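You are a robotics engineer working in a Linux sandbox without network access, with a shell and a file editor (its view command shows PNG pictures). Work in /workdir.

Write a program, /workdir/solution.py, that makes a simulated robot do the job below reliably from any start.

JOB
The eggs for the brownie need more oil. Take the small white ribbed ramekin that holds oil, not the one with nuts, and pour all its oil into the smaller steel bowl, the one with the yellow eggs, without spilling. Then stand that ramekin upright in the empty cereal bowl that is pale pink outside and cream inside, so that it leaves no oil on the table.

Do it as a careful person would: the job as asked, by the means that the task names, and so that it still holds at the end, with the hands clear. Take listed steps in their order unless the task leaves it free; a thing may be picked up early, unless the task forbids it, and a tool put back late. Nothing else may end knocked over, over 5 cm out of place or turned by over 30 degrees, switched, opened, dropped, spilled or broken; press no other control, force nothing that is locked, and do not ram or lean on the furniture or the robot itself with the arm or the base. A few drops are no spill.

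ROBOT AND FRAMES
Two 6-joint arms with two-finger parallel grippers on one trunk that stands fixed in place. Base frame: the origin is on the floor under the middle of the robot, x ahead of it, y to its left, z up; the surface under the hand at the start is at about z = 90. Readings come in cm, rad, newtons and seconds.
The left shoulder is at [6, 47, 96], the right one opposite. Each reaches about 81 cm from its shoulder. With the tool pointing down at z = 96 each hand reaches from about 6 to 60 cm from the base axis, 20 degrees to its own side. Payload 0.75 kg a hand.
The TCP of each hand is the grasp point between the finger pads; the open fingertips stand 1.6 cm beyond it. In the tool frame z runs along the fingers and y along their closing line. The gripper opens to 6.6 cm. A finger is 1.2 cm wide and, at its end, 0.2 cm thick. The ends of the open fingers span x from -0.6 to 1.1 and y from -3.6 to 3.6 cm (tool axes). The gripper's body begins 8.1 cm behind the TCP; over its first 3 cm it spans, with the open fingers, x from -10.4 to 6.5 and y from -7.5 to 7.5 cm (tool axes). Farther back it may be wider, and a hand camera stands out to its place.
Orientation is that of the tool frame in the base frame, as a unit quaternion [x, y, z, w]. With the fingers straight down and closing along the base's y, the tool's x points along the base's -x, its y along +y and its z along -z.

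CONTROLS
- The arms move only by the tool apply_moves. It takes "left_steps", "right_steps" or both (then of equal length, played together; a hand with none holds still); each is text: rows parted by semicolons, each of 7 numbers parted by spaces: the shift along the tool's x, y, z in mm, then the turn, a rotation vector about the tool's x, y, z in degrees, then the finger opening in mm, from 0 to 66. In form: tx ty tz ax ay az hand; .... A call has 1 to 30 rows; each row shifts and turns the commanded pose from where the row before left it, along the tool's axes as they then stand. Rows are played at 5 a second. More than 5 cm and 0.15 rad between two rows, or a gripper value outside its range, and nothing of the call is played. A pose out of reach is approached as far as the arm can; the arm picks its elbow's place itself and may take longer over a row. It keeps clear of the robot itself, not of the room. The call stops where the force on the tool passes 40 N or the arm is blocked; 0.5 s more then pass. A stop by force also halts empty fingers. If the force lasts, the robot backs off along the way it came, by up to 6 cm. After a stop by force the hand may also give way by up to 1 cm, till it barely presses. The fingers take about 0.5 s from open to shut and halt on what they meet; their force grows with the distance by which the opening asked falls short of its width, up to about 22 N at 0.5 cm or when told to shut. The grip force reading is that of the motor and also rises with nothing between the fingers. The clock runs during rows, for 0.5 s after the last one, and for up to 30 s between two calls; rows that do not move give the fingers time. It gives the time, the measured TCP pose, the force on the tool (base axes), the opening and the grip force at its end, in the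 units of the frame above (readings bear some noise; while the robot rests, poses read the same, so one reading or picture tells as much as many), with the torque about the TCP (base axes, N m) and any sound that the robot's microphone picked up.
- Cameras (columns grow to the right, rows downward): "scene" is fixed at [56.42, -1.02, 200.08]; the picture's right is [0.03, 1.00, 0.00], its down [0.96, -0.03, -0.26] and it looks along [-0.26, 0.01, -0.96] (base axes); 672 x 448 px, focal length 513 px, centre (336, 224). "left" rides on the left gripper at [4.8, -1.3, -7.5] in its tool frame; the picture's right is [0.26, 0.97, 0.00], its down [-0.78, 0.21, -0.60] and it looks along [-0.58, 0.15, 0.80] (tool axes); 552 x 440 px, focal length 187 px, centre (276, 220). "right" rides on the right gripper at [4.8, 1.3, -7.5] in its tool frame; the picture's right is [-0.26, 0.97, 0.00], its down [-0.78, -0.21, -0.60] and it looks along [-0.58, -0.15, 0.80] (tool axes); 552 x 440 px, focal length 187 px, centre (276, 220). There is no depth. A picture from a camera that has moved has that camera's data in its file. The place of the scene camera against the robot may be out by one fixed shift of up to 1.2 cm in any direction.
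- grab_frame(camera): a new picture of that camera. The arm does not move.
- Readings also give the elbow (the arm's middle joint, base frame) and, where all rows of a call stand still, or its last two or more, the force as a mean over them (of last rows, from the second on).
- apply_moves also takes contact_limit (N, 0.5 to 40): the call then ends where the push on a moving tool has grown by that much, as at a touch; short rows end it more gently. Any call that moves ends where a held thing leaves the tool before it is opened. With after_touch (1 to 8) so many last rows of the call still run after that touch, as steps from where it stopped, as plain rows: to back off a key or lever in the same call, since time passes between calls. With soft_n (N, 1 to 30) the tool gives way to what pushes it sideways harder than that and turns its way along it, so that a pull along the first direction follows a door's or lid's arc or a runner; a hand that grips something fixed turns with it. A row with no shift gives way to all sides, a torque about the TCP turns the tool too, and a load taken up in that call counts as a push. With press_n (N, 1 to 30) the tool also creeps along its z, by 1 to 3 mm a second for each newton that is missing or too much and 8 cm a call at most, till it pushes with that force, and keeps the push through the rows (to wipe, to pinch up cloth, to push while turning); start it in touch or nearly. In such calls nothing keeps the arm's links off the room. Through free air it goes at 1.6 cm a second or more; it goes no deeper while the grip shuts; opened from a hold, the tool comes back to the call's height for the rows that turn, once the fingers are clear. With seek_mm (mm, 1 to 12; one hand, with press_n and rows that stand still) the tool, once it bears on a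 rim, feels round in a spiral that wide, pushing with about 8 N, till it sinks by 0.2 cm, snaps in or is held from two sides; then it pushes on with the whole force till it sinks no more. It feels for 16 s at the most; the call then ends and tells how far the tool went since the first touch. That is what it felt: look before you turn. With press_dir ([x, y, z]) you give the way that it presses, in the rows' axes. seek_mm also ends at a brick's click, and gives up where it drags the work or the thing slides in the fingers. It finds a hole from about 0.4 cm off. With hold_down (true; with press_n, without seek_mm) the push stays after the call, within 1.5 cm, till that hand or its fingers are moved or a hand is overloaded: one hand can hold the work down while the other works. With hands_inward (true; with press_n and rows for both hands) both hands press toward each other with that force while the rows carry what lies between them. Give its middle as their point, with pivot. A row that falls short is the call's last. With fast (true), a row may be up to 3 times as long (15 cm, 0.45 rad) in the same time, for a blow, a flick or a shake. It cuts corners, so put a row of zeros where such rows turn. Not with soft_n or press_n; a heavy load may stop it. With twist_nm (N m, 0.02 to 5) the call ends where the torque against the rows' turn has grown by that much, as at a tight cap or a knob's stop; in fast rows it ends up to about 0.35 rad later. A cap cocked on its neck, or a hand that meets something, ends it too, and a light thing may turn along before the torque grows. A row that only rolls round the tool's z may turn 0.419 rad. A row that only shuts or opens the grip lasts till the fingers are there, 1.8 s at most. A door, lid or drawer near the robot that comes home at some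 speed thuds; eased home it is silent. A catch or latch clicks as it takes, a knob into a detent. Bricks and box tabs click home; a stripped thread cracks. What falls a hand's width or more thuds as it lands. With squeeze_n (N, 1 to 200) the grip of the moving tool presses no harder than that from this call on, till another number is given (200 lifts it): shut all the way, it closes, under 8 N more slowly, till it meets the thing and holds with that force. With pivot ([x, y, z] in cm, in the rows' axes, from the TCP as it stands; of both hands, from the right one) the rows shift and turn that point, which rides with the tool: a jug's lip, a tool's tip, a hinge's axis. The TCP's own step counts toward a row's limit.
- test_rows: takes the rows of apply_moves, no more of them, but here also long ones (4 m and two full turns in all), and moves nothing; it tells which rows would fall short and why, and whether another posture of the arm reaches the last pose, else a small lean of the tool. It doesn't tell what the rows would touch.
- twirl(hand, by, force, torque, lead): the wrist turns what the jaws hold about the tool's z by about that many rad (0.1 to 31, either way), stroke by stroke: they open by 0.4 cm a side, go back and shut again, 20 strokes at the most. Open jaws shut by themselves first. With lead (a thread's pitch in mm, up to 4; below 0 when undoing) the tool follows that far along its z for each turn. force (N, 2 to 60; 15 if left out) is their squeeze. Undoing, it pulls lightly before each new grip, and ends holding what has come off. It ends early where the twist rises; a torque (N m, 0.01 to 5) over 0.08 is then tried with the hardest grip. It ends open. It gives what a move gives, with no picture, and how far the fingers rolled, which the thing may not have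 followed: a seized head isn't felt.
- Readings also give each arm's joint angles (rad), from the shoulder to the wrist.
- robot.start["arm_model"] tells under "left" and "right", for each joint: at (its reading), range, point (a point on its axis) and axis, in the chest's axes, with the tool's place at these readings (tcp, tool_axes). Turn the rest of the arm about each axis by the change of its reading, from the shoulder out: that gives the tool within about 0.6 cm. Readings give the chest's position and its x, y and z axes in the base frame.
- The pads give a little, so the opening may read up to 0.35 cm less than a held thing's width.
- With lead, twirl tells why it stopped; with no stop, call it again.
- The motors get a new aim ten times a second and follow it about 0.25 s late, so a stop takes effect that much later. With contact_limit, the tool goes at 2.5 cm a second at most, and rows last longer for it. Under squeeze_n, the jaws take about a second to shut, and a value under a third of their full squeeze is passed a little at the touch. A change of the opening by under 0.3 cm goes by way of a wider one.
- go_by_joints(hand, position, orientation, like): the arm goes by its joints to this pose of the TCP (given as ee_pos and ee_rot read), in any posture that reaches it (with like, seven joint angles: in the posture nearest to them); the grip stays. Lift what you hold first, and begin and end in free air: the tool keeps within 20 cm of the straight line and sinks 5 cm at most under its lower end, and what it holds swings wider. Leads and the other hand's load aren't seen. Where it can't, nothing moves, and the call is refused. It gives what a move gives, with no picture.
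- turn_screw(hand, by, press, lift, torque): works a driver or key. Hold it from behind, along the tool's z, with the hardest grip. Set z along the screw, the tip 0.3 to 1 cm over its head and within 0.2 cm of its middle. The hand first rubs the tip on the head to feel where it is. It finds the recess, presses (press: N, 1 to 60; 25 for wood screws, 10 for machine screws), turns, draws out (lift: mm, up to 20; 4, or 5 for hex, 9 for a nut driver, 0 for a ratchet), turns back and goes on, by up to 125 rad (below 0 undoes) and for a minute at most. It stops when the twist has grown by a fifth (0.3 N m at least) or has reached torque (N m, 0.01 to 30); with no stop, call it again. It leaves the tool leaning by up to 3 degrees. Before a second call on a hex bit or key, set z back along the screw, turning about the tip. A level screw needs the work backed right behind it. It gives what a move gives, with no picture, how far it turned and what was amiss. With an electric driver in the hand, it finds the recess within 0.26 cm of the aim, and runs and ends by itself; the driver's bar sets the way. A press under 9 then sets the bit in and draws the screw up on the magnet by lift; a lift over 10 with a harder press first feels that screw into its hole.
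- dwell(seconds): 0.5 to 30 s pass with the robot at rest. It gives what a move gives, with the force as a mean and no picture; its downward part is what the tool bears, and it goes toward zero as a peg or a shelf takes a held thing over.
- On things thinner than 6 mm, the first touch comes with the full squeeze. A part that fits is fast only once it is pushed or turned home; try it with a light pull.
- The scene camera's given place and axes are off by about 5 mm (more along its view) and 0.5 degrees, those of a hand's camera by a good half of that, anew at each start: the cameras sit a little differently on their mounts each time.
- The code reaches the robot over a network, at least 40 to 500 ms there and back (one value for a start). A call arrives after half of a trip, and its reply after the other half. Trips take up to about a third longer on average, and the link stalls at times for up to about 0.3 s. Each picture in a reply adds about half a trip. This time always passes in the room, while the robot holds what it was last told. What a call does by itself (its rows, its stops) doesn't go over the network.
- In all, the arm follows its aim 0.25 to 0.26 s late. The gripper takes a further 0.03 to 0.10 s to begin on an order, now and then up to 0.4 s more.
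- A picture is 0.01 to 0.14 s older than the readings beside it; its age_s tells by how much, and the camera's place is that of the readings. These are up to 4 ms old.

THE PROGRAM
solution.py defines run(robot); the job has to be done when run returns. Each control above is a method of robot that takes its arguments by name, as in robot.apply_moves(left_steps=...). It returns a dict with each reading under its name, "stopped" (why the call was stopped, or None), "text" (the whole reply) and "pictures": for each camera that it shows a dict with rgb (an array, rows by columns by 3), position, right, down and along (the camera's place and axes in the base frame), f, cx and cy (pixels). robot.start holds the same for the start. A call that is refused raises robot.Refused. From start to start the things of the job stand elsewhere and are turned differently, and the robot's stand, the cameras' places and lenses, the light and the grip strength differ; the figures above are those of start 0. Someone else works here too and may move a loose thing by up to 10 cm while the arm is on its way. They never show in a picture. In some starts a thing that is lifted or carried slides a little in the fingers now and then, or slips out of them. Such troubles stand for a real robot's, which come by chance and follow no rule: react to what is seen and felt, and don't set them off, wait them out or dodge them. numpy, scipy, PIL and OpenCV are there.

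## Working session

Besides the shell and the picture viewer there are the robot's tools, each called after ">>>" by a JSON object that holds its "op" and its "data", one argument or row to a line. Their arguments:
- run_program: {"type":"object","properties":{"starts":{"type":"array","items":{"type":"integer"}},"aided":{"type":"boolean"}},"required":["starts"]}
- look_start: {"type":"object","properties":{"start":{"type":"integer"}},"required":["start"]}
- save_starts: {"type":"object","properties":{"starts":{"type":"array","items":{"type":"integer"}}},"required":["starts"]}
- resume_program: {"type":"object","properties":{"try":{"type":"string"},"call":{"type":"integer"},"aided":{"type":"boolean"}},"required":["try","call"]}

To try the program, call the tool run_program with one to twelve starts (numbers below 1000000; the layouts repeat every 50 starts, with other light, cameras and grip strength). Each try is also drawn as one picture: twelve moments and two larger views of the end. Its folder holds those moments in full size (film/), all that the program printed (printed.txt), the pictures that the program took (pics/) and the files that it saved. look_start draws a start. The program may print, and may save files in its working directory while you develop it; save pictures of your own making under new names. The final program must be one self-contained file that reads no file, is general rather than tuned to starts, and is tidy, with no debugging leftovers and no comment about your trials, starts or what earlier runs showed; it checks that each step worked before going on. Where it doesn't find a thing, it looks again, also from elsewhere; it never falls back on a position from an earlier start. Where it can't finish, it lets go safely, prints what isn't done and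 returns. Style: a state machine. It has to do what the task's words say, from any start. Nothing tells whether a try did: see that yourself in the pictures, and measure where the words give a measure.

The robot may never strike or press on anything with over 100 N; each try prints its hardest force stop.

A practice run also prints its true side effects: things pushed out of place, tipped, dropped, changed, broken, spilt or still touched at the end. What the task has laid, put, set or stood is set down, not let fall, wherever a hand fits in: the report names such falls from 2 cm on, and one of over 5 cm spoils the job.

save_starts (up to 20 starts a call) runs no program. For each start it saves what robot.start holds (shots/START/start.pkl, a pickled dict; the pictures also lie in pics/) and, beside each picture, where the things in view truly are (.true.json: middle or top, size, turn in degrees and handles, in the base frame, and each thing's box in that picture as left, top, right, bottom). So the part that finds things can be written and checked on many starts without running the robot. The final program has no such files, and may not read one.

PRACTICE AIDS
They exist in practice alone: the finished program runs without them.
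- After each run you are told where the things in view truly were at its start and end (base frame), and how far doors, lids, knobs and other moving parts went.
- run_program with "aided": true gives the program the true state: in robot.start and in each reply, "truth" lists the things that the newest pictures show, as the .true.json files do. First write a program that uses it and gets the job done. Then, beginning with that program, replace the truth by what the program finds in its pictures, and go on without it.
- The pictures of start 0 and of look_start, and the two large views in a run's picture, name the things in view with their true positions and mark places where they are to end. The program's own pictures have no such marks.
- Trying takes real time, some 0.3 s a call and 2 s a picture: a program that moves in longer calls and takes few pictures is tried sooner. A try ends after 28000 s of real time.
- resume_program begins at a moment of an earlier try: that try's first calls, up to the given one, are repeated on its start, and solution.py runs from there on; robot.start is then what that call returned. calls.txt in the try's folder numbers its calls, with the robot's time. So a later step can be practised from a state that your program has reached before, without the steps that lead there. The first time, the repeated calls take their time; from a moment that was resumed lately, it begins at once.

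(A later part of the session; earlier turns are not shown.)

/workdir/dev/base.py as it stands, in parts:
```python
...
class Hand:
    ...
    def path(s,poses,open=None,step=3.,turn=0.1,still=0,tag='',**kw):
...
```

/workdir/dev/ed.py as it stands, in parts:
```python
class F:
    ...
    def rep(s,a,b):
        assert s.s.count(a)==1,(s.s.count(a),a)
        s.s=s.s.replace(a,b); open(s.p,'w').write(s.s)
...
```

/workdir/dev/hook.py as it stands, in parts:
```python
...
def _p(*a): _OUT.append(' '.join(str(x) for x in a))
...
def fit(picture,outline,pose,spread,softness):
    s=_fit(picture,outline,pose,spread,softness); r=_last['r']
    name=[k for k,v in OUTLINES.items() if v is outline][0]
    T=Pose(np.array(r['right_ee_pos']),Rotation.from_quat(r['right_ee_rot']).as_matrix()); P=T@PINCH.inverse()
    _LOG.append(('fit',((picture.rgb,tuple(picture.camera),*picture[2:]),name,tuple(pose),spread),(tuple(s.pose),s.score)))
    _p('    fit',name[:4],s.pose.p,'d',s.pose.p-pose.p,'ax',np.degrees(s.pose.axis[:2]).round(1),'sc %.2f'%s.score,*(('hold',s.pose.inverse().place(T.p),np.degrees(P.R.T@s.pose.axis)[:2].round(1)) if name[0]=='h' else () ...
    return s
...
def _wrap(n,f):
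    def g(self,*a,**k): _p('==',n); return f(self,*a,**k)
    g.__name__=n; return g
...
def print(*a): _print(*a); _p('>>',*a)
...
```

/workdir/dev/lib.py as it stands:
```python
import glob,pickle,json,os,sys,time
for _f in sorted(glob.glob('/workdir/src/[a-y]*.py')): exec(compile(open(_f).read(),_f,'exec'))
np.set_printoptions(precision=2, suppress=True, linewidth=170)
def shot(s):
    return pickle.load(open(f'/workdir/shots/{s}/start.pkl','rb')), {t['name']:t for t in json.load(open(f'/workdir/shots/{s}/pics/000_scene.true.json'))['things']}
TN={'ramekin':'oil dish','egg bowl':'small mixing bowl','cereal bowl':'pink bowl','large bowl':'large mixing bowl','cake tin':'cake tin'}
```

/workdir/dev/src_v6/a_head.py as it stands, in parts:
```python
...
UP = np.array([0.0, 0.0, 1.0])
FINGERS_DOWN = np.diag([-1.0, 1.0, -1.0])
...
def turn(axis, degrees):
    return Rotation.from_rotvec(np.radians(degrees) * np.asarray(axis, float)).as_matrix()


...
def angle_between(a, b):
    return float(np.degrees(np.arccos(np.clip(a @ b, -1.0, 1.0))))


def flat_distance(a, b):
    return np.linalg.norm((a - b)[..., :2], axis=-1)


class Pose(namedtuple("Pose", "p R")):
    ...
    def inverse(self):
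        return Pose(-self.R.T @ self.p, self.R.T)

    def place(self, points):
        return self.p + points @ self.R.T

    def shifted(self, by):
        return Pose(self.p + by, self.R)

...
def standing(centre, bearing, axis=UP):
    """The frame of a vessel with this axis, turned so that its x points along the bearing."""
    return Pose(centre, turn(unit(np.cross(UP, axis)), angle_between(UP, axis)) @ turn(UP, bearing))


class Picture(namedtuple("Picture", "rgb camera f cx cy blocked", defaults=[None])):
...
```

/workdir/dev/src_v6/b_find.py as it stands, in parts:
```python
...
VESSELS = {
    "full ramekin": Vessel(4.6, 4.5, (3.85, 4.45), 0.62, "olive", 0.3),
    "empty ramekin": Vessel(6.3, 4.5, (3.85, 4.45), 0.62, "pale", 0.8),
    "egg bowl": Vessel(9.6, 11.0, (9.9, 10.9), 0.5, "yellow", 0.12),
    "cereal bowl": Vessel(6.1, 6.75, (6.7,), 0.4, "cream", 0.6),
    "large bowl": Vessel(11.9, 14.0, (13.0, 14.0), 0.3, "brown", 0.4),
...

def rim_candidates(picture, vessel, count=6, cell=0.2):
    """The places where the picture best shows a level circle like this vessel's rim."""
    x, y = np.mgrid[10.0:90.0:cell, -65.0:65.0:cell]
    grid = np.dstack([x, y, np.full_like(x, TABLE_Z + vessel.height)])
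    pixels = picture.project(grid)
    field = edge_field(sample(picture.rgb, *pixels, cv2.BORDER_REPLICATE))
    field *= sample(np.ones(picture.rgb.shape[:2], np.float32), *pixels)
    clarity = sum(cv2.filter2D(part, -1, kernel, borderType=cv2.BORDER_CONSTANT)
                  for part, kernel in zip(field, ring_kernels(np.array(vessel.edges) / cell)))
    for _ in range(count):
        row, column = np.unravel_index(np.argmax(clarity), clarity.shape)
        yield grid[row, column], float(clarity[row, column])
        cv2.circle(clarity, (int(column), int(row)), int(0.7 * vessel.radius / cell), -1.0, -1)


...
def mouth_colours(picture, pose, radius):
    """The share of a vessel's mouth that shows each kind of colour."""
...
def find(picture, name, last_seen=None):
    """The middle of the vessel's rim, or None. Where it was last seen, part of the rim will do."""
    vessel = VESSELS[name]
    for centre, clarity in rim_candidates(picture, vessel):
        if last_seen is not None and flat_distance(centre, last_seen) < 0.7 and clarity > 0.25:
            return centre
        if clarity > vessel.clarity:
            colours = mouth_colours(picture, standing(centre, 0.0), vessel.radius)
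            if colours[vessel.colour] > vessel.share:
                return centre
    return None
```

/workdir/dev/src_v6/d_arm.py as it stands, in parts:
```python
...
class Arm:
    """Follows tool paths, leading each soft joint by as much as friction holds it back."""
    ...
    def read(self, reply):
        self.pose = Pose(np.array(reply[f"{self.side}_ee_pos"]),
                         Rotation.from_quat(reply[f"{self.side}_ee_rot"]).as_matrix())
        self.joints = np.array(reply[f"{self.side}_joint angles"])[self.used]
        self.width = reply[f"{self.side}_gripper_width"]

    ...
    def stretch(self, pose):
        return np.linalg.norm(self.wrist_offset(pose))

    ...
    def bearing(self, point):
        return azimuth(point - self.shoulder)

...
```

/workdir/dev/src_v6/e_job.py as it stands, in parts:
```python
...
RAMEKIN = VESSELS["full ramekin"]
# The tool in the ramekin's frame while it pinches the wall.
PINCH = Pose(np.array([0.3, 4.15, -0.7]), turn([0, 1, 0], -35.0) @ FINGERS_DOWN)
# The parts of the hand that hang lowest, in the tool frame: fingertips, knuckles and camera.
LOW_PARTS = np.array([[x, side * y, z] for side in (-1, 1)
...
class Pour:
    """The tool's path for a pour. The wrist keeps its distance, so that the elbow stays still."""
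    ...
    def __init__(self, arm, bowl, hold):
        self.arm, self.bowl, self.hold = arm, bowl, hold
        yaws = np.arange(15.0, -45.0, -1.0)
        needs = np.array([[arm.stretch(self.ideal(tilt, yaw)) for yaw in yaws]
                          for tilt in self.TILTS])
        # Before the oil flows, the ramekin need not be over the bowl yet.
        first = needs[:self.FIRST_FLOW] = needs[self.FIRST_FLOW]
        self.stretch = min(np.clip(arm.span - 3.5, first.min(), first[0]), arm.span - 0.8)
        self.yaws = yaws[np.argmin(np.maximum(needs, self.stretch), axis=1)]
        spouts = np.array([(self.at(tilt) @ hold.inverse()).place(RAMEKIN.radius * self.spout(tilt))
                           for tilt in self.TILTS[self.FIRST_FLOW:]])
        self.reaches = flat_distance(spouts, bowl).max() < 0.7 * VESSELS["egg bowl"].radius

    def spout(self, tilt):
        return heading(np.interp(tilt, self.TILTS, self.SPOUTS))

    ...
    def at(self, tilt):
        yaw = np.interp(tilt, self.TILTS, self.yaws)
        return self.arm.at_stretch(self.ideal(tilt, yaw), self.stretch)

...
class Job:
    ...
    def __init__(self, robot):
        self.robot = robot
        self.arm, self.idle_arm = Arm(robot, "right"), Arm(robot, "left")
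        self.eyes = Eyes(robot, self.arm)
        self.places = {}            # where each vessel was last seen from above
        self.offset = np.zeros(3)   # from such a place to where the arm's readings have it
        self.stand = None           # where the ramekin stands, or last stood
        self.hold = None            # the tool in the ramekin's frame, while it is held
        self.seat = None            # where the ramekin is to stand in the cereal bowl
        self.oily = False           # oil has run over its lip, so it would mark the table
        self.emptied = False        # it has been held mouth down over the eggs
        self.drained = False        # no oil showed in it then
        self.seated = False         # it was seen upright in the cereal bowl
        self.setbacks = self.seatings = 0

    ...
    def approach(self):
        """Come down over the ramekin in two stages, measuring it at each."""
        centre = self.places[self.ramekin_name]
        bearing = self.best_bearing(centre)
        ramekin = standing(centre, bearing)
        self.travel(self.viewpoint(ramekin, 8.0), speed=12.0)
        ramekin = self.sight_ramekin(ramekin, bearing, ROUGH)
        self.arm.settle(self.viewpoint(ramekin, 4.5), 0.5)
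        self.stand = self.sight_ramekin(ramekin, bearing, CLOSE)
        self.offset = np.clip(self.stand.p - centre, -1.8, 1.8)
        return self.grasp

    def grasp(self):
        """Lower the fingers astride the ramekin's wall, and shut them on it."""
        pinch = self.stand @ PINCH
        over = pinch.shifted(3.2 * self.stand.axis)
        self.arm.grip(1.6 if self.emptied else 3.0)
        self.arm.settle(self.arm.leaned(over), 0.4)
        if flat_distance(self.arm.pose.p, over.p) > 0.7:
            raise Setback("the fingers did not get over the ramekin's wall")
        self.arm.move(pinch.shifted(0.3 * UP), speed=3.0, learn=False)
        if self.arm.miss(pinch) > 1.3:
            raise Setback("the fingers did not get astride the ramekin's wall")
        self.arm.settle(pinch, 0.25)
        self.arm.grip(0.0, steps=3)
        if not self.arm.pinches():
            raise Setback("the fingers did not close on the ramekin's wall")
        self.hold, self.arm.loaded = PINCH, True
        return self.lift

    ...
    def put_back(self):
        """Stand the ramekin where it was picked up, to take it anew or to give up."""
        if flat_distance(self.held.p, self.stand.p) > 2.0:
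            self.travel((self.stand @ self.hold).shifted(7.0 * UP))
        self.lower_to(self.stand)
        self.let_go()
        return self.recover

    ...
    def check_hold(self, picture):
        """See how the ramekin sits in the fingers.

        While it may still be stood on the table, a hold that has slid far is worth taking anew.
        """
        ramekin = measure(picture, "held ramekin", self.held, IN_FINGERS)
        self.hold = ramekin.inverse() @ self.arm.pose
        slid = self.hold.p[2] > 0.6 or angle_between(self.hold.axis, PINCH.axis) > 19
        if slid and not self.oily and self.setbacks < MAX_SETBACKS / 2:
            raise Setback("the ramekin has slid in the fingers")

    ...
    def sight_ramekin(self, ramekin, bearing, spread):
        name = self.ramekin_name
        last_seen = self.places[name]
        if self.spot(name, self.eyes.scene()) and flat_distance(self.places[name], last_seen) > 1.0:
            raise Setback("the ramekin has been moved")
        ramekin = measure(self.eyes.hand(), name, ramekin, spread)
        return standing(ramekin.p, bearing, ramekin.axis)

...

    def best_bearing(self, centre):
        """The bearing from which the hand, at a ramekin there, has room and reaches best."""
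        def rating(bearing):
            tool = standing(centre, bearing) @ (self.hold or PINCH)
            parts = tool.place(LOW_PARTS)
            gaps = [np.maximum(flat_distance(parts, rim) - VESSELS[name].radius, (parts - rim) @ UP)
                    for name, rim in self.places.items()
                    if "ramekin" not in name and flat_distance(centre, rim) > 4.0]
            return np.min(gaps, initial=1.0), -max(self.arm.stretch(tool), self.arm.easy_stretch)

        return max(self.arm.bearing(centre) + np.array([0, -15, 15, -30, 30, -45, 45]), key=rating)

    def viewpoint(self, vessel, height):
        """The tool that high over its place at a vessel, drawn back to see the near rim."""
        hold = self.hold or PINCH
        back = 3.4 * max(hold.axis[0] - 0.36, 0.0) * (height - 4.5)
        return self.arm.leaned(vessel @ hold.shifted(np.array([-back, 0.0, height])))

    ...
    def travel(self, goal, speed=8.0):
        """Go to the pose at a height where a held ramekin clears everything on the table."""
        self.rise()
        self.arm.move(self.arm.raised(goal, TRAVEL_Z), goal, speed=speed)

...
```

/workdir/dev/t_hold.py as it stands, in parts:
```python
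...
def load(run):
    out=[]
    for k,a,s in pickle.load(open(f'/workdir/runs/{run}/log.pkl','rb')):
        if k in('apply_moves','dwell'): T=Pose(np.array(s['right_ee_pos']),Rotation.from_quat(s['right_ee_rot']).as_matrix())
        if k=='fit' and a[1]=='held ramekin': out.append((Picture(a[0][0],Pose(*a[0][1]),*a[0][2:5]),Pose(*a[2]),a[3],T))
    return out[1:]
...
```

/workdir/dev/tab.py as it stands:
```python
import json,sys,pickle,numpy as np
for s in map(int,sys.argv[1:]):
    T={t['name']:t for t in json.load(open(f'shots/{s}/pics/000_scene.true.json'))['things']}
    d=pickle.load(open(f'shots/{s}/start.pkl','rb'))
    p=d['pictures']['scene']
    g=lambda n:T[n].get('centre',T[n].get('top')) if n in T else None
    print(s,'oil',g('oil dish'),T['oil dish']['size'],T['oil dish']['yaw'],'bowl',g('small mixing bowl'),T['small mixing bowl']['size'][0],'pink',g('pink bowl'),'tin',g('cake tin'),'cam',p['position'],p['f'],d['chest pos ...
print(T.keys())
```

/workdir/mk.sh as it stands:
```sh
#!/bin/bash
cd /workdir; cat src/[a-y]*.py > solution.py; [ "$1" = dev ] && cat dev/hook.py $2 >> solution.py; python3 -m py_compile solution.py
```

```bash
cd /workdir && cat runs/019_start28/pics/006_scene.json; cat >> dev/lib.py <<'E'
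def loadpic(path):
    from PIL import Image
    j=json.load(open(path[:-4]+'.json')); rgb=np.array(Image.open(path).convert('RGB'))
    axes=np.array([j['right'],j['down'],j['along']]).T
    return Picture(rgb,Pose(np.array(j['position']),Rotation.from_matrix(axes).as_matrix()),j['f'],j['cx'],j['cy'])
E
cat > dev/t28.py <<'E'
exec(open('/workdir/dev/lib.py').read())
for n in ('003','006','011','014'):
    P=loadpic(f'/workdir/runs/019_start28/pics/{n}_scene.png')
    print(n, find(P,'full ramekin'))
    for c,cl in rim_candidates(P,VESSELS['full ramekin']):
        print('  ',c,round(cl,2),{k:round(v,2) for k,v in mouth_colours(P,standing(c,0),4.5).items()})
E
python dev/t28.py; python dev/tab.py $(seq 0 19) | cut -c1-210
```

```text
{"position": [55.14, 37.81, 190.69], "right": [-0.8755, 0.4832, 0.0], "down": [0.4177, 0.7568, -0.5027], "along": [-0.2429, -0.4401, -0.8644], "f": 615.4, "cx": 336.0, "cy": 224.0, "age_s": 0.066}003 [33.  -4.4 94.6]
   [33.  -4.4 94.6] 0.82 {'olive': np.float64(0.77), 'yellow': np.float64(0.0), 'brown': np.float64(0.0), 'cream': np.float64(0.18), 'pale': np.float64(0.21), 'dark': np.float64(0.02)}
   [33.8 -1.4 94.6] 0.6 {'olive': np.float64(0.54), 'yellow': np.float64(0.0), 'brown': np.float64(0.0), 'cream': np.float64(0.23), 'pale': np.float64(0.39), 'dark': np.float64(0.09)}
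   [ 59.2 -44.8  94.6] 0.44 {'olive': np.float64(0.0), 'yellow': np.float64(0.0), 'brown': np.float64(0.58), 'cream': np.float64(0.11), 'pale': np.float64(0.36), 'dark': np.float64(0.04)}
   [ 42.2 -39.   94.6] 0.42 {'olive': np.float64(0.0), 'yellow': np.float64(0.0), 'brown': np.float64(0.0), 'cream': np.float64(0.0), 'pale': np.float64(0.0), 'dark': np.float64(1.0)}
   [ 42.2 -16.8  94.6] 0.39 {'olive': np.float64(0.0), 'yellow': np.float64(0.0), 'brown': np.float64(0.0), 'cream': np.float64(1.0), 'pale': np.float64(1.0), 'dark': np.float64(0.0)}
   [53.6 -3.4 94.6] 0.37 {'olive': np.float64(0.04), 'yellow': np.float64(0.13), 'brown': np.float64(0.02), 'cream': np.float64(0.07), 'pale': np.float64(0.08), 'dark': np.float64(0.52)}
006 [33.2 -3.  94.6]
   [33.2 -3.  94.6] 0.77 {'olive': np.float64(0.79), 'yellow': np.float64(0.0), 'brown': np.float64(0.0), 'cream': np.float64(0.17), 'pale': np.float64(0.2), 'dark': np.float64(0.01)}
   [ 58.6 -45.   94.6] 0.44 {'olive': np.float64(0.0), 'yellow': np.float64(0.0), 'brown': np.float64(0.59), 'cream': np.float64(0.16), 'pale': np.float64(0.36), 'dark': np.float64(0.03)}
   [ 42.2 -17.   94.6] 0.44 {'olive': np.float64(0.0), 'yellow': np.float64(0.0), 'brown': np.float64(0.0), 'cream': np.float64(0.91), 'pale': np.float64(0.99), 'dark': np.float64(0.01)}
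   [46.2  1.6 94.6] 0.37 {'olive': np.float64(0.21), 'yellow': np.float64(0.77), 'brown': np.float64(0.0), 'cream': np.float64(0.03), 'pale': np.float64(0.01), 'dark': np.float64(0.01)}
   [49.   7.8 94.6] 0.37 {'olive': np.float64(0.17), 'yellow': np.float64(0.84), 'brown': np.float64(0.02), 'cream': np.float64(0.01), 'pale': np.float64(0.0), 'dark': np.float64(0.0)}
   [52.8 -4.  94.6] 0.36 {'olive': np.float64(0.03), 'yellow': np.float64(0.13), 'brown': np.float64(0.02), 'cream': np.float64(0.01), 'pale': np.float64(0.02), 'dark': np.float64(0.51)}
011 [33.  -4.4 94.6]
   [33.  -4.4 94.6] 0.82 {'olive': np.float64(0.77), 'yellow': np.float64(0.0), 'brown': np.float64(0.0), 'cream': np.float64(0.18), 'pale': np.float64(0.2), 'dark': np.float64(0.03)}
   [33.8 -1.4 94.6] 0.6 {'olive': np.float64(0.54), 'yellow': np.float64(0.0), 'brown': np.float64(0.0), 'cream': np.float64(0.24), 'pale': np.float64(0.39), 'dark': np.float64(0.09)}
   [ 59.4 -44.8  94.6] 0.44 {'olive': np.float64(0.0), 'yellow': np.float64(0.0), 'brown': np.float64(0.58), 'cream': np.float64(0.1), 'pale': np.float64(0.36), 'dark': np.float64(0.03)}
   [ 42.4 -38.8  94.6] 0.41 {'olive': np.float64(0.0), 'yellow': np.float64(0.0), 'brown': np.float64(0.0), 'cream': np.float64(0.0), 'pale': np.float64(0.0), 'dark': np.float64(1.0)}
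   [ 42.2 -16.8  94.6] 0.39 {'olive': np.float64(0.0), 'yellow': np.float64(0.0), 'brown': np.float64(0.0), 'cream': np.float64(1.0), 'pale': np.float64(1.0), 'dark': np.float64(0.0)}
   [53.  -3.8 94.6] 0.37 {'olive': np.float64(0.04), 'yellow': np.float64(0.14), 'brown': np.float64(0.02), 'cream': np.float64(0.01), 'pale': np.float64(0.02), 'dark': np.float64(0.65)}
014 [33.2 -3.  94.6]
   [33.2 -3.  94.6] 0.77 {'olive': np.float64(0.79), 'yellow': np.float64(0.0), 'brown': np.float64(0.0), 'cream': np.float64(0.17), 'pale': np.float64(0.2), 'dark': np.float64(0.01)}
   [ 42.2 -17.   94.6] 0.44 {'olive': np.float64(0.0), 'yellow': np.float64(0.0), 'brown': np.float64(0.0), 'cream': np.float64(0.9), 'pale': np.float64(0.99), 'dark': np.float64(0.01)}
   [ 58.8 -45.   94.6] 0.44 {'olive': np.float64(0.0), 'yellow': np.float64(0.0), 'brown': np.float64(0.6), 'cream': np.float64(0.15), 'pale': np.float64(0.36), 'dark': np.float64(0.02)}
   [49.   7.8 94.6] 0.37 {'olive': np.float64(0.16), 'yellow': np.float64(0.84), 'brown': np.float64(0.02), 'cream': np.float64(0.0), 'pale': np.float64(0.0), 'dark': np.float64(0.0)}
   [46.2  1.6 94.6] 0.37 {'olive': np.float64(0.22), 'yellow': np.float64(0.78), 'brown': np.float64(0.0), 'cream': np.float64(0.03), 'pale': np.float64(0.01), 'dark': np.float64(0.01)}
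   [53.2 -3.6 94.6] 0.35 {'olive': np.float64(0.06), 'yellow': np.float64(0.14), 'brown': np.float64(0.02), 'cream': np.float64(0.02), 'pale': np.float64(0.03), 'dark': np.float64(0.45)}
0 oil [30.8, 9.0, 92.3] [9.0, 8.8, 4.6] -3.0 bowl [48.2, 13.9, 95.0] 21.9 pink [51.8, -7.0, 90.7] tin [41.5, -28.5, 93.7] cam [ 56.42  -1.02 200.08] 512.8 [-0.01, 0.02, 95.99] [30.02, 47.07, 115.82]
1 oil [36.0, -0.3, 92.3] [9.0, 8.8, 4.6] -7.0 bowl [53.2, 8.9, 95.0] 21.9 pink [50.9, -13.2, 90.7] tin [46.5, -33.5, 93.7] cam [ 59.59  33.16 192.85] 615.4 [0.01, 0.0, 95.99] [30.09, 47.0, 119.73]
2 oil [30.3, 1.4, 92.3] [9.0, 8.8, 4.6] -180.0 bowl [48.2, 3.9, 95.0] 21.9 pink [54.9, -16.0, 90.7] tin [41.5, -38.5, 93.7] cam [ 62.09  18.79 197.35] 615.4 [0.01, -0.0, 96.02] [30.04, 46.95, 115.82]
3 oil [35.8, -0.9, 92.3] [9.0, 8.8, 4.6] 91.0 bowl [53.2, 8.9, 95.0] 21.9 pink [61.6, -12.5, 90.7] tin [46.5, -33.5, 93.7] cam [ 67.63 -12.22 197.94] 525.5 [-0.0, -0.01, 95.99] [30.04, 47.01, 115.82]
4 oil [30.0, -1.2, 92.3] [9.0, 8.8, 4.6] 91.0 bowl [48.2, 8.9, 95.0] 21.9 pink [57.3, -12.4, 90.7] tin [41.5, -33.5, 93.7] cam [  6.11 -22.84 196.15] 580.5 [-0.0, 0.0, 96.01] [30.07, 46.99, 115.86]
5 oil [30.0, -8.7, 92.3] [9.0, 8.8, 4.6] -91.0 bowl [48.2, 8.9, 95.0] 21.9 pink [54.6, -14.5, 90.7] tin [41.5, -33.5, 93.7] cam [ 40.27   4.49 201.32] 615.4 [-0.0, -0.01, 96.01] [30.05, 47.07, 119.74]
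6 oil [35.0, -12.5, 92.3] [9.0, 8.8, 4.6] 89.0 bowl [53.2, 3.9, 95.0] 21.9 pink [59.5, -16.5, 90.7] tin [46.5, -38.5, 93.7] cam [ 66.88   1.91 196.88] 574.2 [0.02, -0.0, 95.99] [30.05, 47.02, 119.7]
7 oil [30.4, 9.0, 92.3] [9.0, 8.8, 4.6] 92.0 bowl [48.2, 3.9, 95.0] 21.9 pink [48.1, -18.1, 90.7] tin [41.5, -38.5, 93.7] cam [ 56.89   2.94 196.03] 549.5 [-0.01, -0.01, 95.99] [30.03, 47.03, 119.77]
8 oil [37.2, 1.0, 92.3] [9.0, 8.8, 4.6] 90.0 bowl [53.2, 8.9, 95.0] 21.9 pink [49.1, -14.4, 90.7] tin [46.5, -33.5, 93.7] cam [ -9.19   6.12 229.37] 615.4 [0.0, 0.01, 96.01] [30.03, 46.98, 115.81]
9 oil [35.4, -6.2, 92.3] [9.0, 8.8, 4.6] 93.0 bowl [53.2, 3.9, 95.0] 21.9 pink [49.4, -19.0, 90.7] tin [46.5, -38.5, 93.7] cam [ 70.96  23.37 228.91] 615.4 [0.01, -0.0, 96.0] [30.1, 47.04, 119.7]
10 oil [33.1, -8.7, 92.3] [9.0, 8.8, 4.6] -179.0 bowl [48.2, 8.9, 95.0] 21.9 pink [48.2, -12.0, 90.7] tin [41.5, -33.5, 93.7] cam [ 56.37  17.29 194.37] 590.0 [0.0, 0.02, 96.0] [30.08, 46.98, 119.73]
11 oil [32.2, 1.0, 92.3] [9.0, 8.8, 4.6] 90.0 bowl [48.2, 8.9, 95.0] 21.9 pink [58.9, -13.4, 90.7] tin [41.5, -33.5, 93.7] cam [ 54.31   1.66 201.33] 548.5 [0.0, 0.03, 96.0] [30.03, 47.0, 115.84]
12 oil [32.2, 6.0, 92.3] [9.0, 8.8, 4.6] 90.0 bowl [48.2, 13.9, 95.0] 21.9 pink [42.7, -8.4, 90.7] tin [41.5, -28.5, 93.7] cam [ 21.64  -9.06 201.81] 615.4 [-0.01, 0.0, 95.99] [30.02, 47.01, 115.83]
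13 oil [31.1, 3.4, 92.3] [9.0, 8.8, 4.6] -2.0 bowl [48.2, 8.9, 95.0] 21.9 pink [44.1, -13.3, 90.7] tin [41.5, -33.5, 93.7] cam [ 43.41  10.35 202.08] 615.4 [0.02, 0.0, 95.99] [30.04, 46.98, 115.8]
14 oil [32.2, 1.0, 92.3] [9.0, 8.8, 4.6] 90.0 bowl [48.2, 8.9, 95.0] 21.9 pink [53.2, -13.4, 90.7] tin [41.5, -33.5, 93.7] cam [ 52.87  -4.28 200.95] 615.4 [0.0, -0.0, 96.01] [30.06, 47.05, 115.79]
15 oil [35.9, 6.9, 92.3] [9.0, 8.8, 4.6] 175.0 bowl [53.2, 8.9, 95.0] 21.9 pink [43.7, -13.9, 90.7] tin [46.5, -33.5, 93.7] cam [ -7.07  -7.12 230.41] 615.4 [0.02, -0.02, 96.0] [30.05, 46.99, 115.83]
16 oil [35.2, 0.8, 92.3] [9.0, 8.8, 4.6] 6.0 bowl [53.2, 8.9, 95.0] 21.9 pink [53.5, -11.7, 90.7] tin [46.5, -33.5, 93.7] cam [ 58.99 -10.61 200.74] 532.1 [-0.0, -0.0, 96.01] [29.99, 46.96, 115.84]
17 oil [30.7, -4.8, 92.3] [9.0, 8.8, 4.6] -92.0 bowl [48.2, 8.9, 95.0] 21.9 pink [49.8, -14.5, 90.7] tin [41.5, -33.5, 93.7] cam [ 24.15  19.31 199.17] 615.4 [-0.0, -0.01, 95.99] [30.02, 46.96, 115.79]
18 oil [30.7, 10.5, 92.3] [9.0, 8.8, 4.6] -5.0 bowl [48.2, 13.9, 95.0] 21.9 pink [40.3, -6.8, 90.7] tin [41.5, -28.5, 93.7] cam [ 71.87   3.55 231.6 ] 615.4 [-0.01, -0.01, 95.98] [30.04, 47.03, 115.78]
19 oil [33.1, -9.8, 92.3] [9.0, 8.8, 4.6] -107.0 bowl [48.2, 8.9, 95.0] 21.9 pink [52.5, -13.0, 90.7] tin [41.5, -33.5, 93.7] cam [ -1.02  -3.23 196.59] 502.4 [0.01, 0.01, 96.03] [30.02, 46.98, 115.83]
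dict_keys(['oil dish', 'small mixing bowl', 'pink bowl', 'silicone spatula', 'cake tin', 'whisk', 'large mixing bowl', 'fork', 'hazelnut dish', 'lid', 'cocoa tin', 'wooden spoon', 'serving tray'])
```

```bash
cd /workdir && cat dev/t_pour3.py | head -50; cat > dev/t21.py <<'E'
exec(open('/workdir/dev/lib.py').read())
st,_=shot(0)
class R: start=st
A=Arm(R,'right'); L=Arm(R,'left')
print(A.shoulder,A.span,A.hand_length,A.pivots,A.axes); print(L.shoulder,L.pivots,L.axes)
print(st['arm_model']['right']['range'],st['arm_model']['left']['range'])
for bowl in ([48.2,13.9],[53.2,13.9],[48.2,18.9],[53.2,18.9],[48.2,23.9]):
  b=np.r_[bowl,99.6]
  for slide in (0,-8,-16,8):
    hold=Pose(PINCH.p,turn([0,1,0],slide)@PINCH.R)
    P=Pour(A,b,hold)
    sp=np.array([(P.at(t)@hold.inverse()).place(4.5*P.spout(t)) for t in P.TILTS])
    print(bowl,round(flat_distance(b,A.shoulder),1),slide,P.reaches,round(A.span-P.stretch,2),flat_distance(sp,b),P.yaws)
for arm,c in ((A,[31.3,18.7,94.6]),(A,[58.4,-2.8,96.3]),(L,[58.4,-2.8,96.3]),(L,[31.3,18.7,94.6])):
    c=np.array(c); print(arm.side,c,flat_distance(c,arm.shoulder),[round(arm.span-arm.stretch(standing(c,arm.bearing(c)+d)@PINCH),1) for d in (-45,-30,-15,0,15,30,45)])
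E
python dev/t21.py
```

```text
from lib import *
class R: start=shot(5)[0]
arm=Arm(R,'right')
rng=np.array(R.start['arm_model']['right']['range'])[arm.used]; print(rng.T)
for bowl in ([48.2,3.9],[53.2,3.9],[48.2,8.9],[53.2,8.9],[48.2,13.9],[53.2,13.9]):
  for pitch in (3,-2,-10,-18,-24):
    hold=Pose(PINCH.p,turn([0,1,0],-pitch)@PINCH.R)
    b=np.array([*bowl,99.6])
    P=Pour(arm,b,hold)
    q=arm.joints; Q=[]; d=[]
    try:
      for t in np.arange(0,123,4):
        T=P.at(t); q=arm.solve(T,q); Q.append(q)
    except Setback as e: print(e)
    for t in (45,60,80,100,122):
        H=P.at(t)@hold.inverse(); d.append(flat_distance(H.place(4.5*P.spout(t)),b))
    Q=np.array(Q)
    print(bowl,pitch,P.reaches,'%.1f'%P.stretch,'spout',np.round(d,1),'margin',np.minimum(Q.min(0)-rng[:,0],rng[:,1]-Q.max(0)))
[  5.99 -46.98  95.99] 60.58159088489789 19.970433145027172 [[  5.99 -46.98  91.18]
 [  5.99 -46.98  95.99]
 [  1.71 -46.98 126.27]
 [ 20.67 -46.98 132.64]
 [ 30.15 -46.99 135.82]
 [ 30.08 -46.98 125.35]] [[ 0.    0.    1.  ]
 [ 0.    1.    0.  ]
 [ 0.    1.    0.  ]
 [ 0.95 -0.    0.32]
 [ 0.    1.    0.  ]
 [-0.01  0.   -1.  ]]
[ 5.99 47.02 95.99] [[  5.99  47.02  91.19]
 [  5.99  47.02  95.99]
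 [  1.69  47.01 126.27]
 [ 20.65  47.05 132.62]
 [ 30.14  47.07 135.8 ]
 [ 30.06  47.07 125.32]] [[ 0.    0.   -1.  ]
 [-0.    1.    0.  ]
 [-0.    1.    0.  ]
 [-0.95 -0.   -0.32]
 [-0.    1.   -0.  ]
 [ 0.01  0.    1.  ]]
[[-3.05433, 3.05433], [-1.81514, 1.22173], [0.0, 0.0], [0.03491, 3.10669], [-3.05433, 3.05433], [-1.8326, 2.19911], [-3.05433, 3.05433]] [[-3.05433, 3.05433], [-1.81514, 1.22173], [0.0, 0.0], [0.03491, 3.10669], [-3.05433, 3.05433], [-1.8326, 2.19911], [-3.05433, 3.05433]]
[48.2, 13.9] 74.1 0 True 1.48 [14.18  8.55  3.16  1.73  1.3   1.26  1.37] [  6.   6.   6.   7.  -8. -22. -38.]
[48.2, 13.9] 74.1 -8 True 3.19 [12.71  7.66  3.16  1.8   1.32  1.33  1.41] [  9.   9.   9.   8.  -8. -22. -38.]
[48.2, 13.9] 74.1 -16 True 4.48 [10.75  6.6   3.16  1.76  1.37  1.31  1.28] [ 15.  15.  15.   8.  -8. -23. -39.]
[48.2, 13.9] 74.1 8 True 0.8 [16.8  10.76  4.55  1.76  1.27  1.22  1.39] [  4.   4.   4.  -5. -15. -27. -42.]
[53.2, 13.9] 77.0 0 True 0.8 [16.35 10.74  5.32  2.68  1.36  1.29  1.79] [  6.   6.   6. -12. -25. -32. -44.]
[53.2, 13.9] 77.0 -8 True 0.8 [13.    8.03  3.6   1.79  1.41  1.4   1.37] [  9.   9.   9.   1. -11. -24. -40.]
[53.2, 13.9] 77.0 -16 True 1.66 [10.84  6.61  3.16  1.77  1.4   1.33  1.31] [ 12.  12.  12.   7.  -8. -23. -39.]
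[53.2, 13.9] 77.0 8 True 0.8 [19.74 13.7   7.46  4.    1.52  1.33  3.51] [  4.   4.   4. -18. -42. -39. -44.]
[48.2, 18.9] 78.2 0 True 0.8 [17.55 11.93  6.51  3.81  2.08  1.33  2.89] [  6.   6.   6. -12. -34. -39. -44.]
[48.2, 18.9] 78.2 -8 True 0.8 [14.19  9.22  4.77  2.72  1.68  1.34  1.56] [  9.   9.   9.  -6. -26. -32. -44.]
[48.2, 18.9] 78.2 -16 True 0.8 [11.1   6.9   3.46  1.91  1.39  1.37  1.38] [ 12.  12.  12.   0. -14. -25. -40.]
[48.2, 18.9] 78.2 8 False 0.8 [20.93 14.9   8.65  5.17  2.55  1.58  4.67] [  4.   4.   4. -18. -42. -44. -44.]
[53.2, 18.9] 81.0 0 False 0.8 [20.34 14.73  9.29  6.56  4.74  3.3   5.59] [  6.   6.   6. -12. -34. -44. -44.]
[53.2, 18.9] 81.0 -8 True 0.8 [16.98 12.01  7.53  5.42  4.27  2.91  4.17] [  9.   9.   9.  -6. -26. -44. -44.]
[53.2, 18.9] 81.0 -16 True 0.8 [13.88  9.68  6.2   4.53  3.84  2.98  3.2 ] [ 12.  12.  12.   0. -18. -40. -44.]
[53.2, 18.9] 81.0 8 False 0.8 [23.73 17.7  11.45  7.94  5.24  4.19  7.38] [  4.   4.   4. -18. -42. -44. -44.]
[48.2, 23.9] 82.5 0 False 0.8 [21.78 16.17 10.73  8.    6.16  4.7   7.  ] [  6.   6.   6. -12. -34. -44. -44.]
[48.2, 23.9] 82.5 -8 False 0.8 [18.42 13.45  8.97  6.85  5.68  4.3   5.58] [  9.   9.   9.  -6. -26. -44. -44.]
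[48.2, 23.9] 82.5 -16 True 0.8 [15.32 11.11  7.63  5.95  5.25  4.37  4.6 ] [ 12.  12.  12.   0. -18. -40. -44.]
[48.2, 23.9] 82.5 8 False 0.8 [25.17 19.14 12.89  9.38  6.67  5.6   8.79] [  4.   4.   4. -18. -42. -44. -44.]
right [31.3 18.7 94.6] 70.38791444559214 [np.float64(-7.3), np.float64(-4.5), np.float64(-2.1), np.float64(-0.5), np.float64(0.3), np.float64(0.2), np.float64(-0.9)]
right [58.4 -2.8 96.3] 68.54692188566894 [np.float64(-5.9), np.float64(-3.1), np.float64(-0.8), np.float64(0.9), np.float64(1.7), np.float64(1.5), np.float64(0.5)]
left [58.4 -2.8 96.3] 72.31072188825112 [np.float64(-9.5), np.float64(-6.7), np.float64(-4.4), np.float64(-2.8), np.float64(-2.0), np.float64(-2.1), np.float64(-3.1)]
left [31.3 18.7 94.6] 37.9818180186257 [np.float64(23.0), np.float64(25.8), np.float64(28.2), np.float64(29.9), np.float64(30.8), np.float64(30.6), np.float64(29.5)]
```

View /workdir/runs/019_start22/film.png

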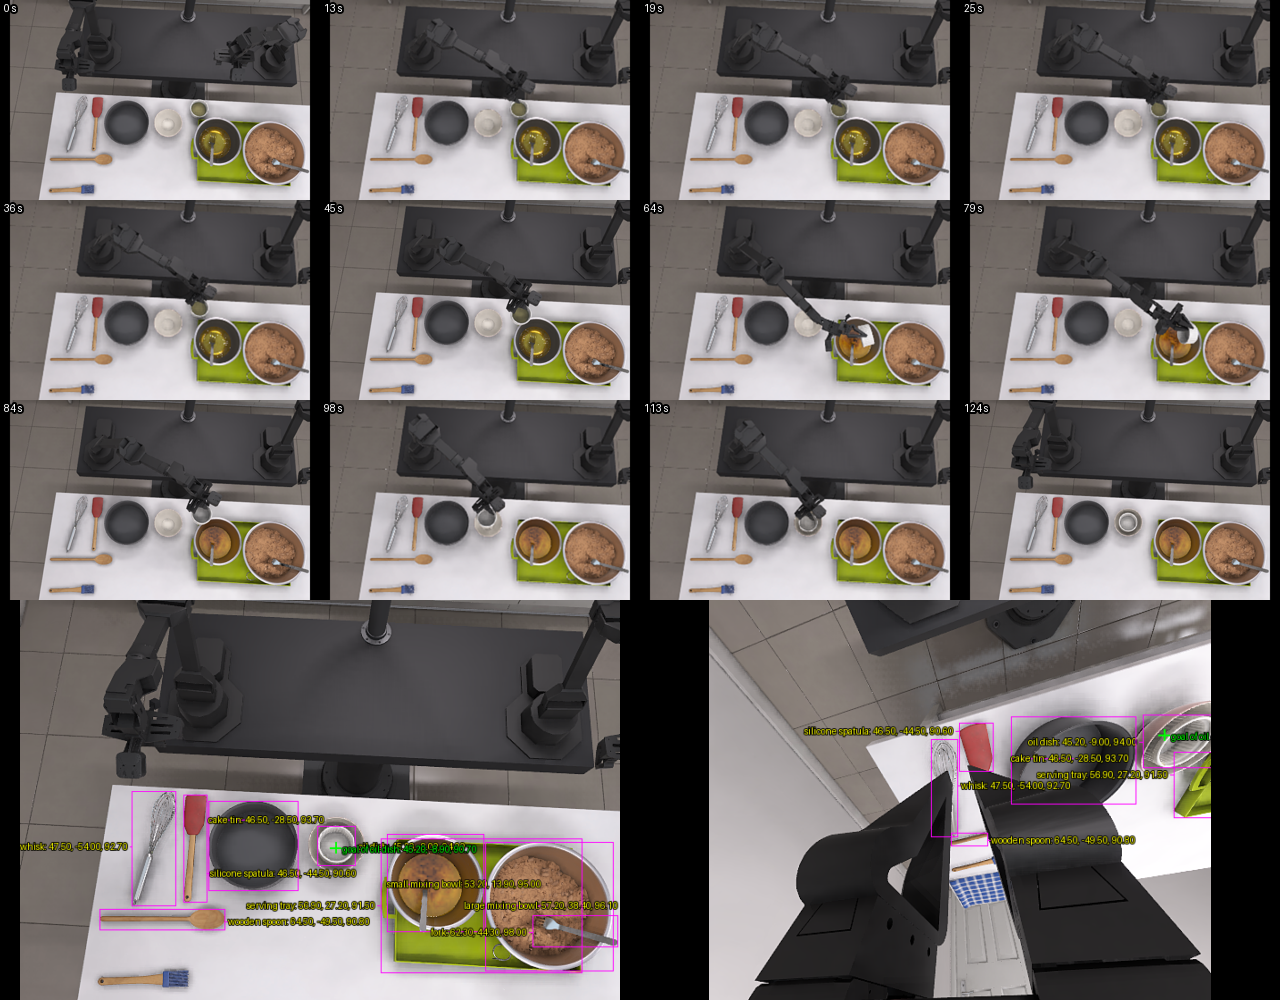

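```bash
cd /workdir && cat dev/ed.py && python - <<'E'
import sys; sys.path.insert(0,'dev'); from ed import F
b=F('src/b_find.py')
b.rep('''def rim_candidates(picture, vessel, count=6, cell=0.2):
    """The places where the picture best shows a level circle like this vessel's rim."""
''','''def rim_candidates(picture, vessel, last_seen=None, count=6, cell=0.2):
    """The places where the picture best shows a level circle like this vessel's rim.

    Lower edges of a vessel can show as clearly as its rim, so the place last seen is favoured.
    """
''')
b=F('src/b_find.py')
b.rep('''    for _ in range(count):
        row, column''','''    if last_seen is not None:
        clarity[flat_distance(grid, last_seen) < 0.7] *= 1.2
    for _ in range(count):
        row, column''')
b=F('src/b_find.py')
b.rep('''rim_candidates(picture, vessel):
        if last_seen is not None and flat_distance(centre, last_seen) < 0.7 and clarity > 0.25:''','''rim_candidates(picture, vessel, last_seen):
        if last_seen is not None and flat_distance(centre, last_seen) < 0.7 and clarity > 0.3:''')
def R(a,c): F('src/e_job.py').rep(a,c)
R('''# The tool in the ramekin's frame while it pinches the wall.
PINCH = Pose(np.array([0.3, 4.15, -0.7]), turn([0, 1, 0], -35.0) @ FINGERS_DOWN)
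''','''# The tool in the ramekin's frame while it pinches the wall, from the steepest to the flattest way.
PINCHES = [Pose(np.array([0.3, 4.15, -0.7]), turn([0, 1, 0], -lean) @ FINGERS_DOWN)
           for lean in range(35, 51, 2)]
''')
R('''        self.stretch = min(np.clip(arm.span - 3.5, first.min(), first[0]), arm.span - 0.8)
''','''        self.need = first.min()
        self.stretch = min(np.clip(arm.span - 3.5, self.need, first[0]), arm.span - 0.8)
''')
R('''        self.hold = None            # the tool in the ramekin's frame, while it is held
''','''        self.pinch = None           # the tool in the ramekin's frame, as it is to take hold
        self.hold = None            # the tool in the ramekin's frame, while it is held
''')
R('''        centre = self.places[self.ramekin_name]
        bearing = self.best_bearing(centre)
''','''        self.pinch = min(PINCHES, key=self.strain)
        centre = self.places[self.ramekin_name]
        bearing = self.best_bearing(centre)
''')
R('pinch = self.stand @ PINCH\n','pinch = self.stand @ self.pinch\n')
R('self.hold, self.arm.loaded = PINCH, True','self.hold, self.arm.loaded = self.pinch, True')
R('self.travel((self.stand @ self.hold).shifted(7.0 * UP))','self.travel(self.viewpoint(self.stand, 7.0))')
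R('angle_between(self.hold.axis, PINCH.axis) > 19','angle_between(self.hold.axis, self.pinch.axis) > 19')
R('(self.hold or PINCH)','(self.hold or self.pinch)')
R('hold = self.hold or PINCH\n','hold = self.hold or self.pinch\n')
R('last_seen) > 1.0:','last_seen) > 2.0:')
R('''    def best_bearing(self, centre):''','''    def strain(self, pinch):
        """How far beyond an easy stretch the rest of the job takes the arm, pinching like this."""
        centres = (self.places[name] for name in (self.ramekin_name, "cereal bowl"))
        needs = [self.arm.stretch(standing(centre, self.arm.bearing(centre) + 15.0) @ pinch)
                 for centre in centres]
        if not self.emptied:
            needs.append(Pour(self.arm, self.places["egg bowl"], pinch).need)
        return max(max(needs) - self.arm.easy_stretch, 0.0)

    def best_bearing(self, centre):''')
h=open('dev/hook.py').read()
h=h.replace("P=T@PINCH.inverse()","P=T@PINCHES[0].inverse()").replace("_p('==',n); return","_p('==',n,*(('lean',round(angle_between(self.pinch.axis,-UP))) if n=='grasp' else ())); return")
open('dev/hook.py','w').write(h)
E
grep -n "PINCH\b" src/*.py; ./mk.sh dev; cat > dev/t28.py <<'E'
exec(open('/workdir/dev/lib.py').read())
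last=None
for n in ('003','006','011','014'):
    P=loadpic(f'/workdir/runs/019_start28/pics/{n}_scene.png')
    last=find(P,'full ramekin',last); print(n,last)
E
python dev/t28.py
```

```text
class F:
    def __init__(s,p): s.p='/workdir/'+p; s.s=open(s.p).read()
    def rep(s,a,b):
        assert s.s.count(a)==1,(s.s.count(a),a)
        s.s=s.s.replace(a,b); open(s.p,'w').write(s.s)
    def between(s,a,b,new):
        i=s.s.index(a); j=s.s.index(b,i); s.s=s.s[:i]+new+s.s[j:]; open(s.p,'w').write(s.s)
003 [33.  -4.4 94.6]
006 [33.  -4.4 94.6]
011 [33.  -4.4 94.6]
014 [33.  -4.4 94.6]
```

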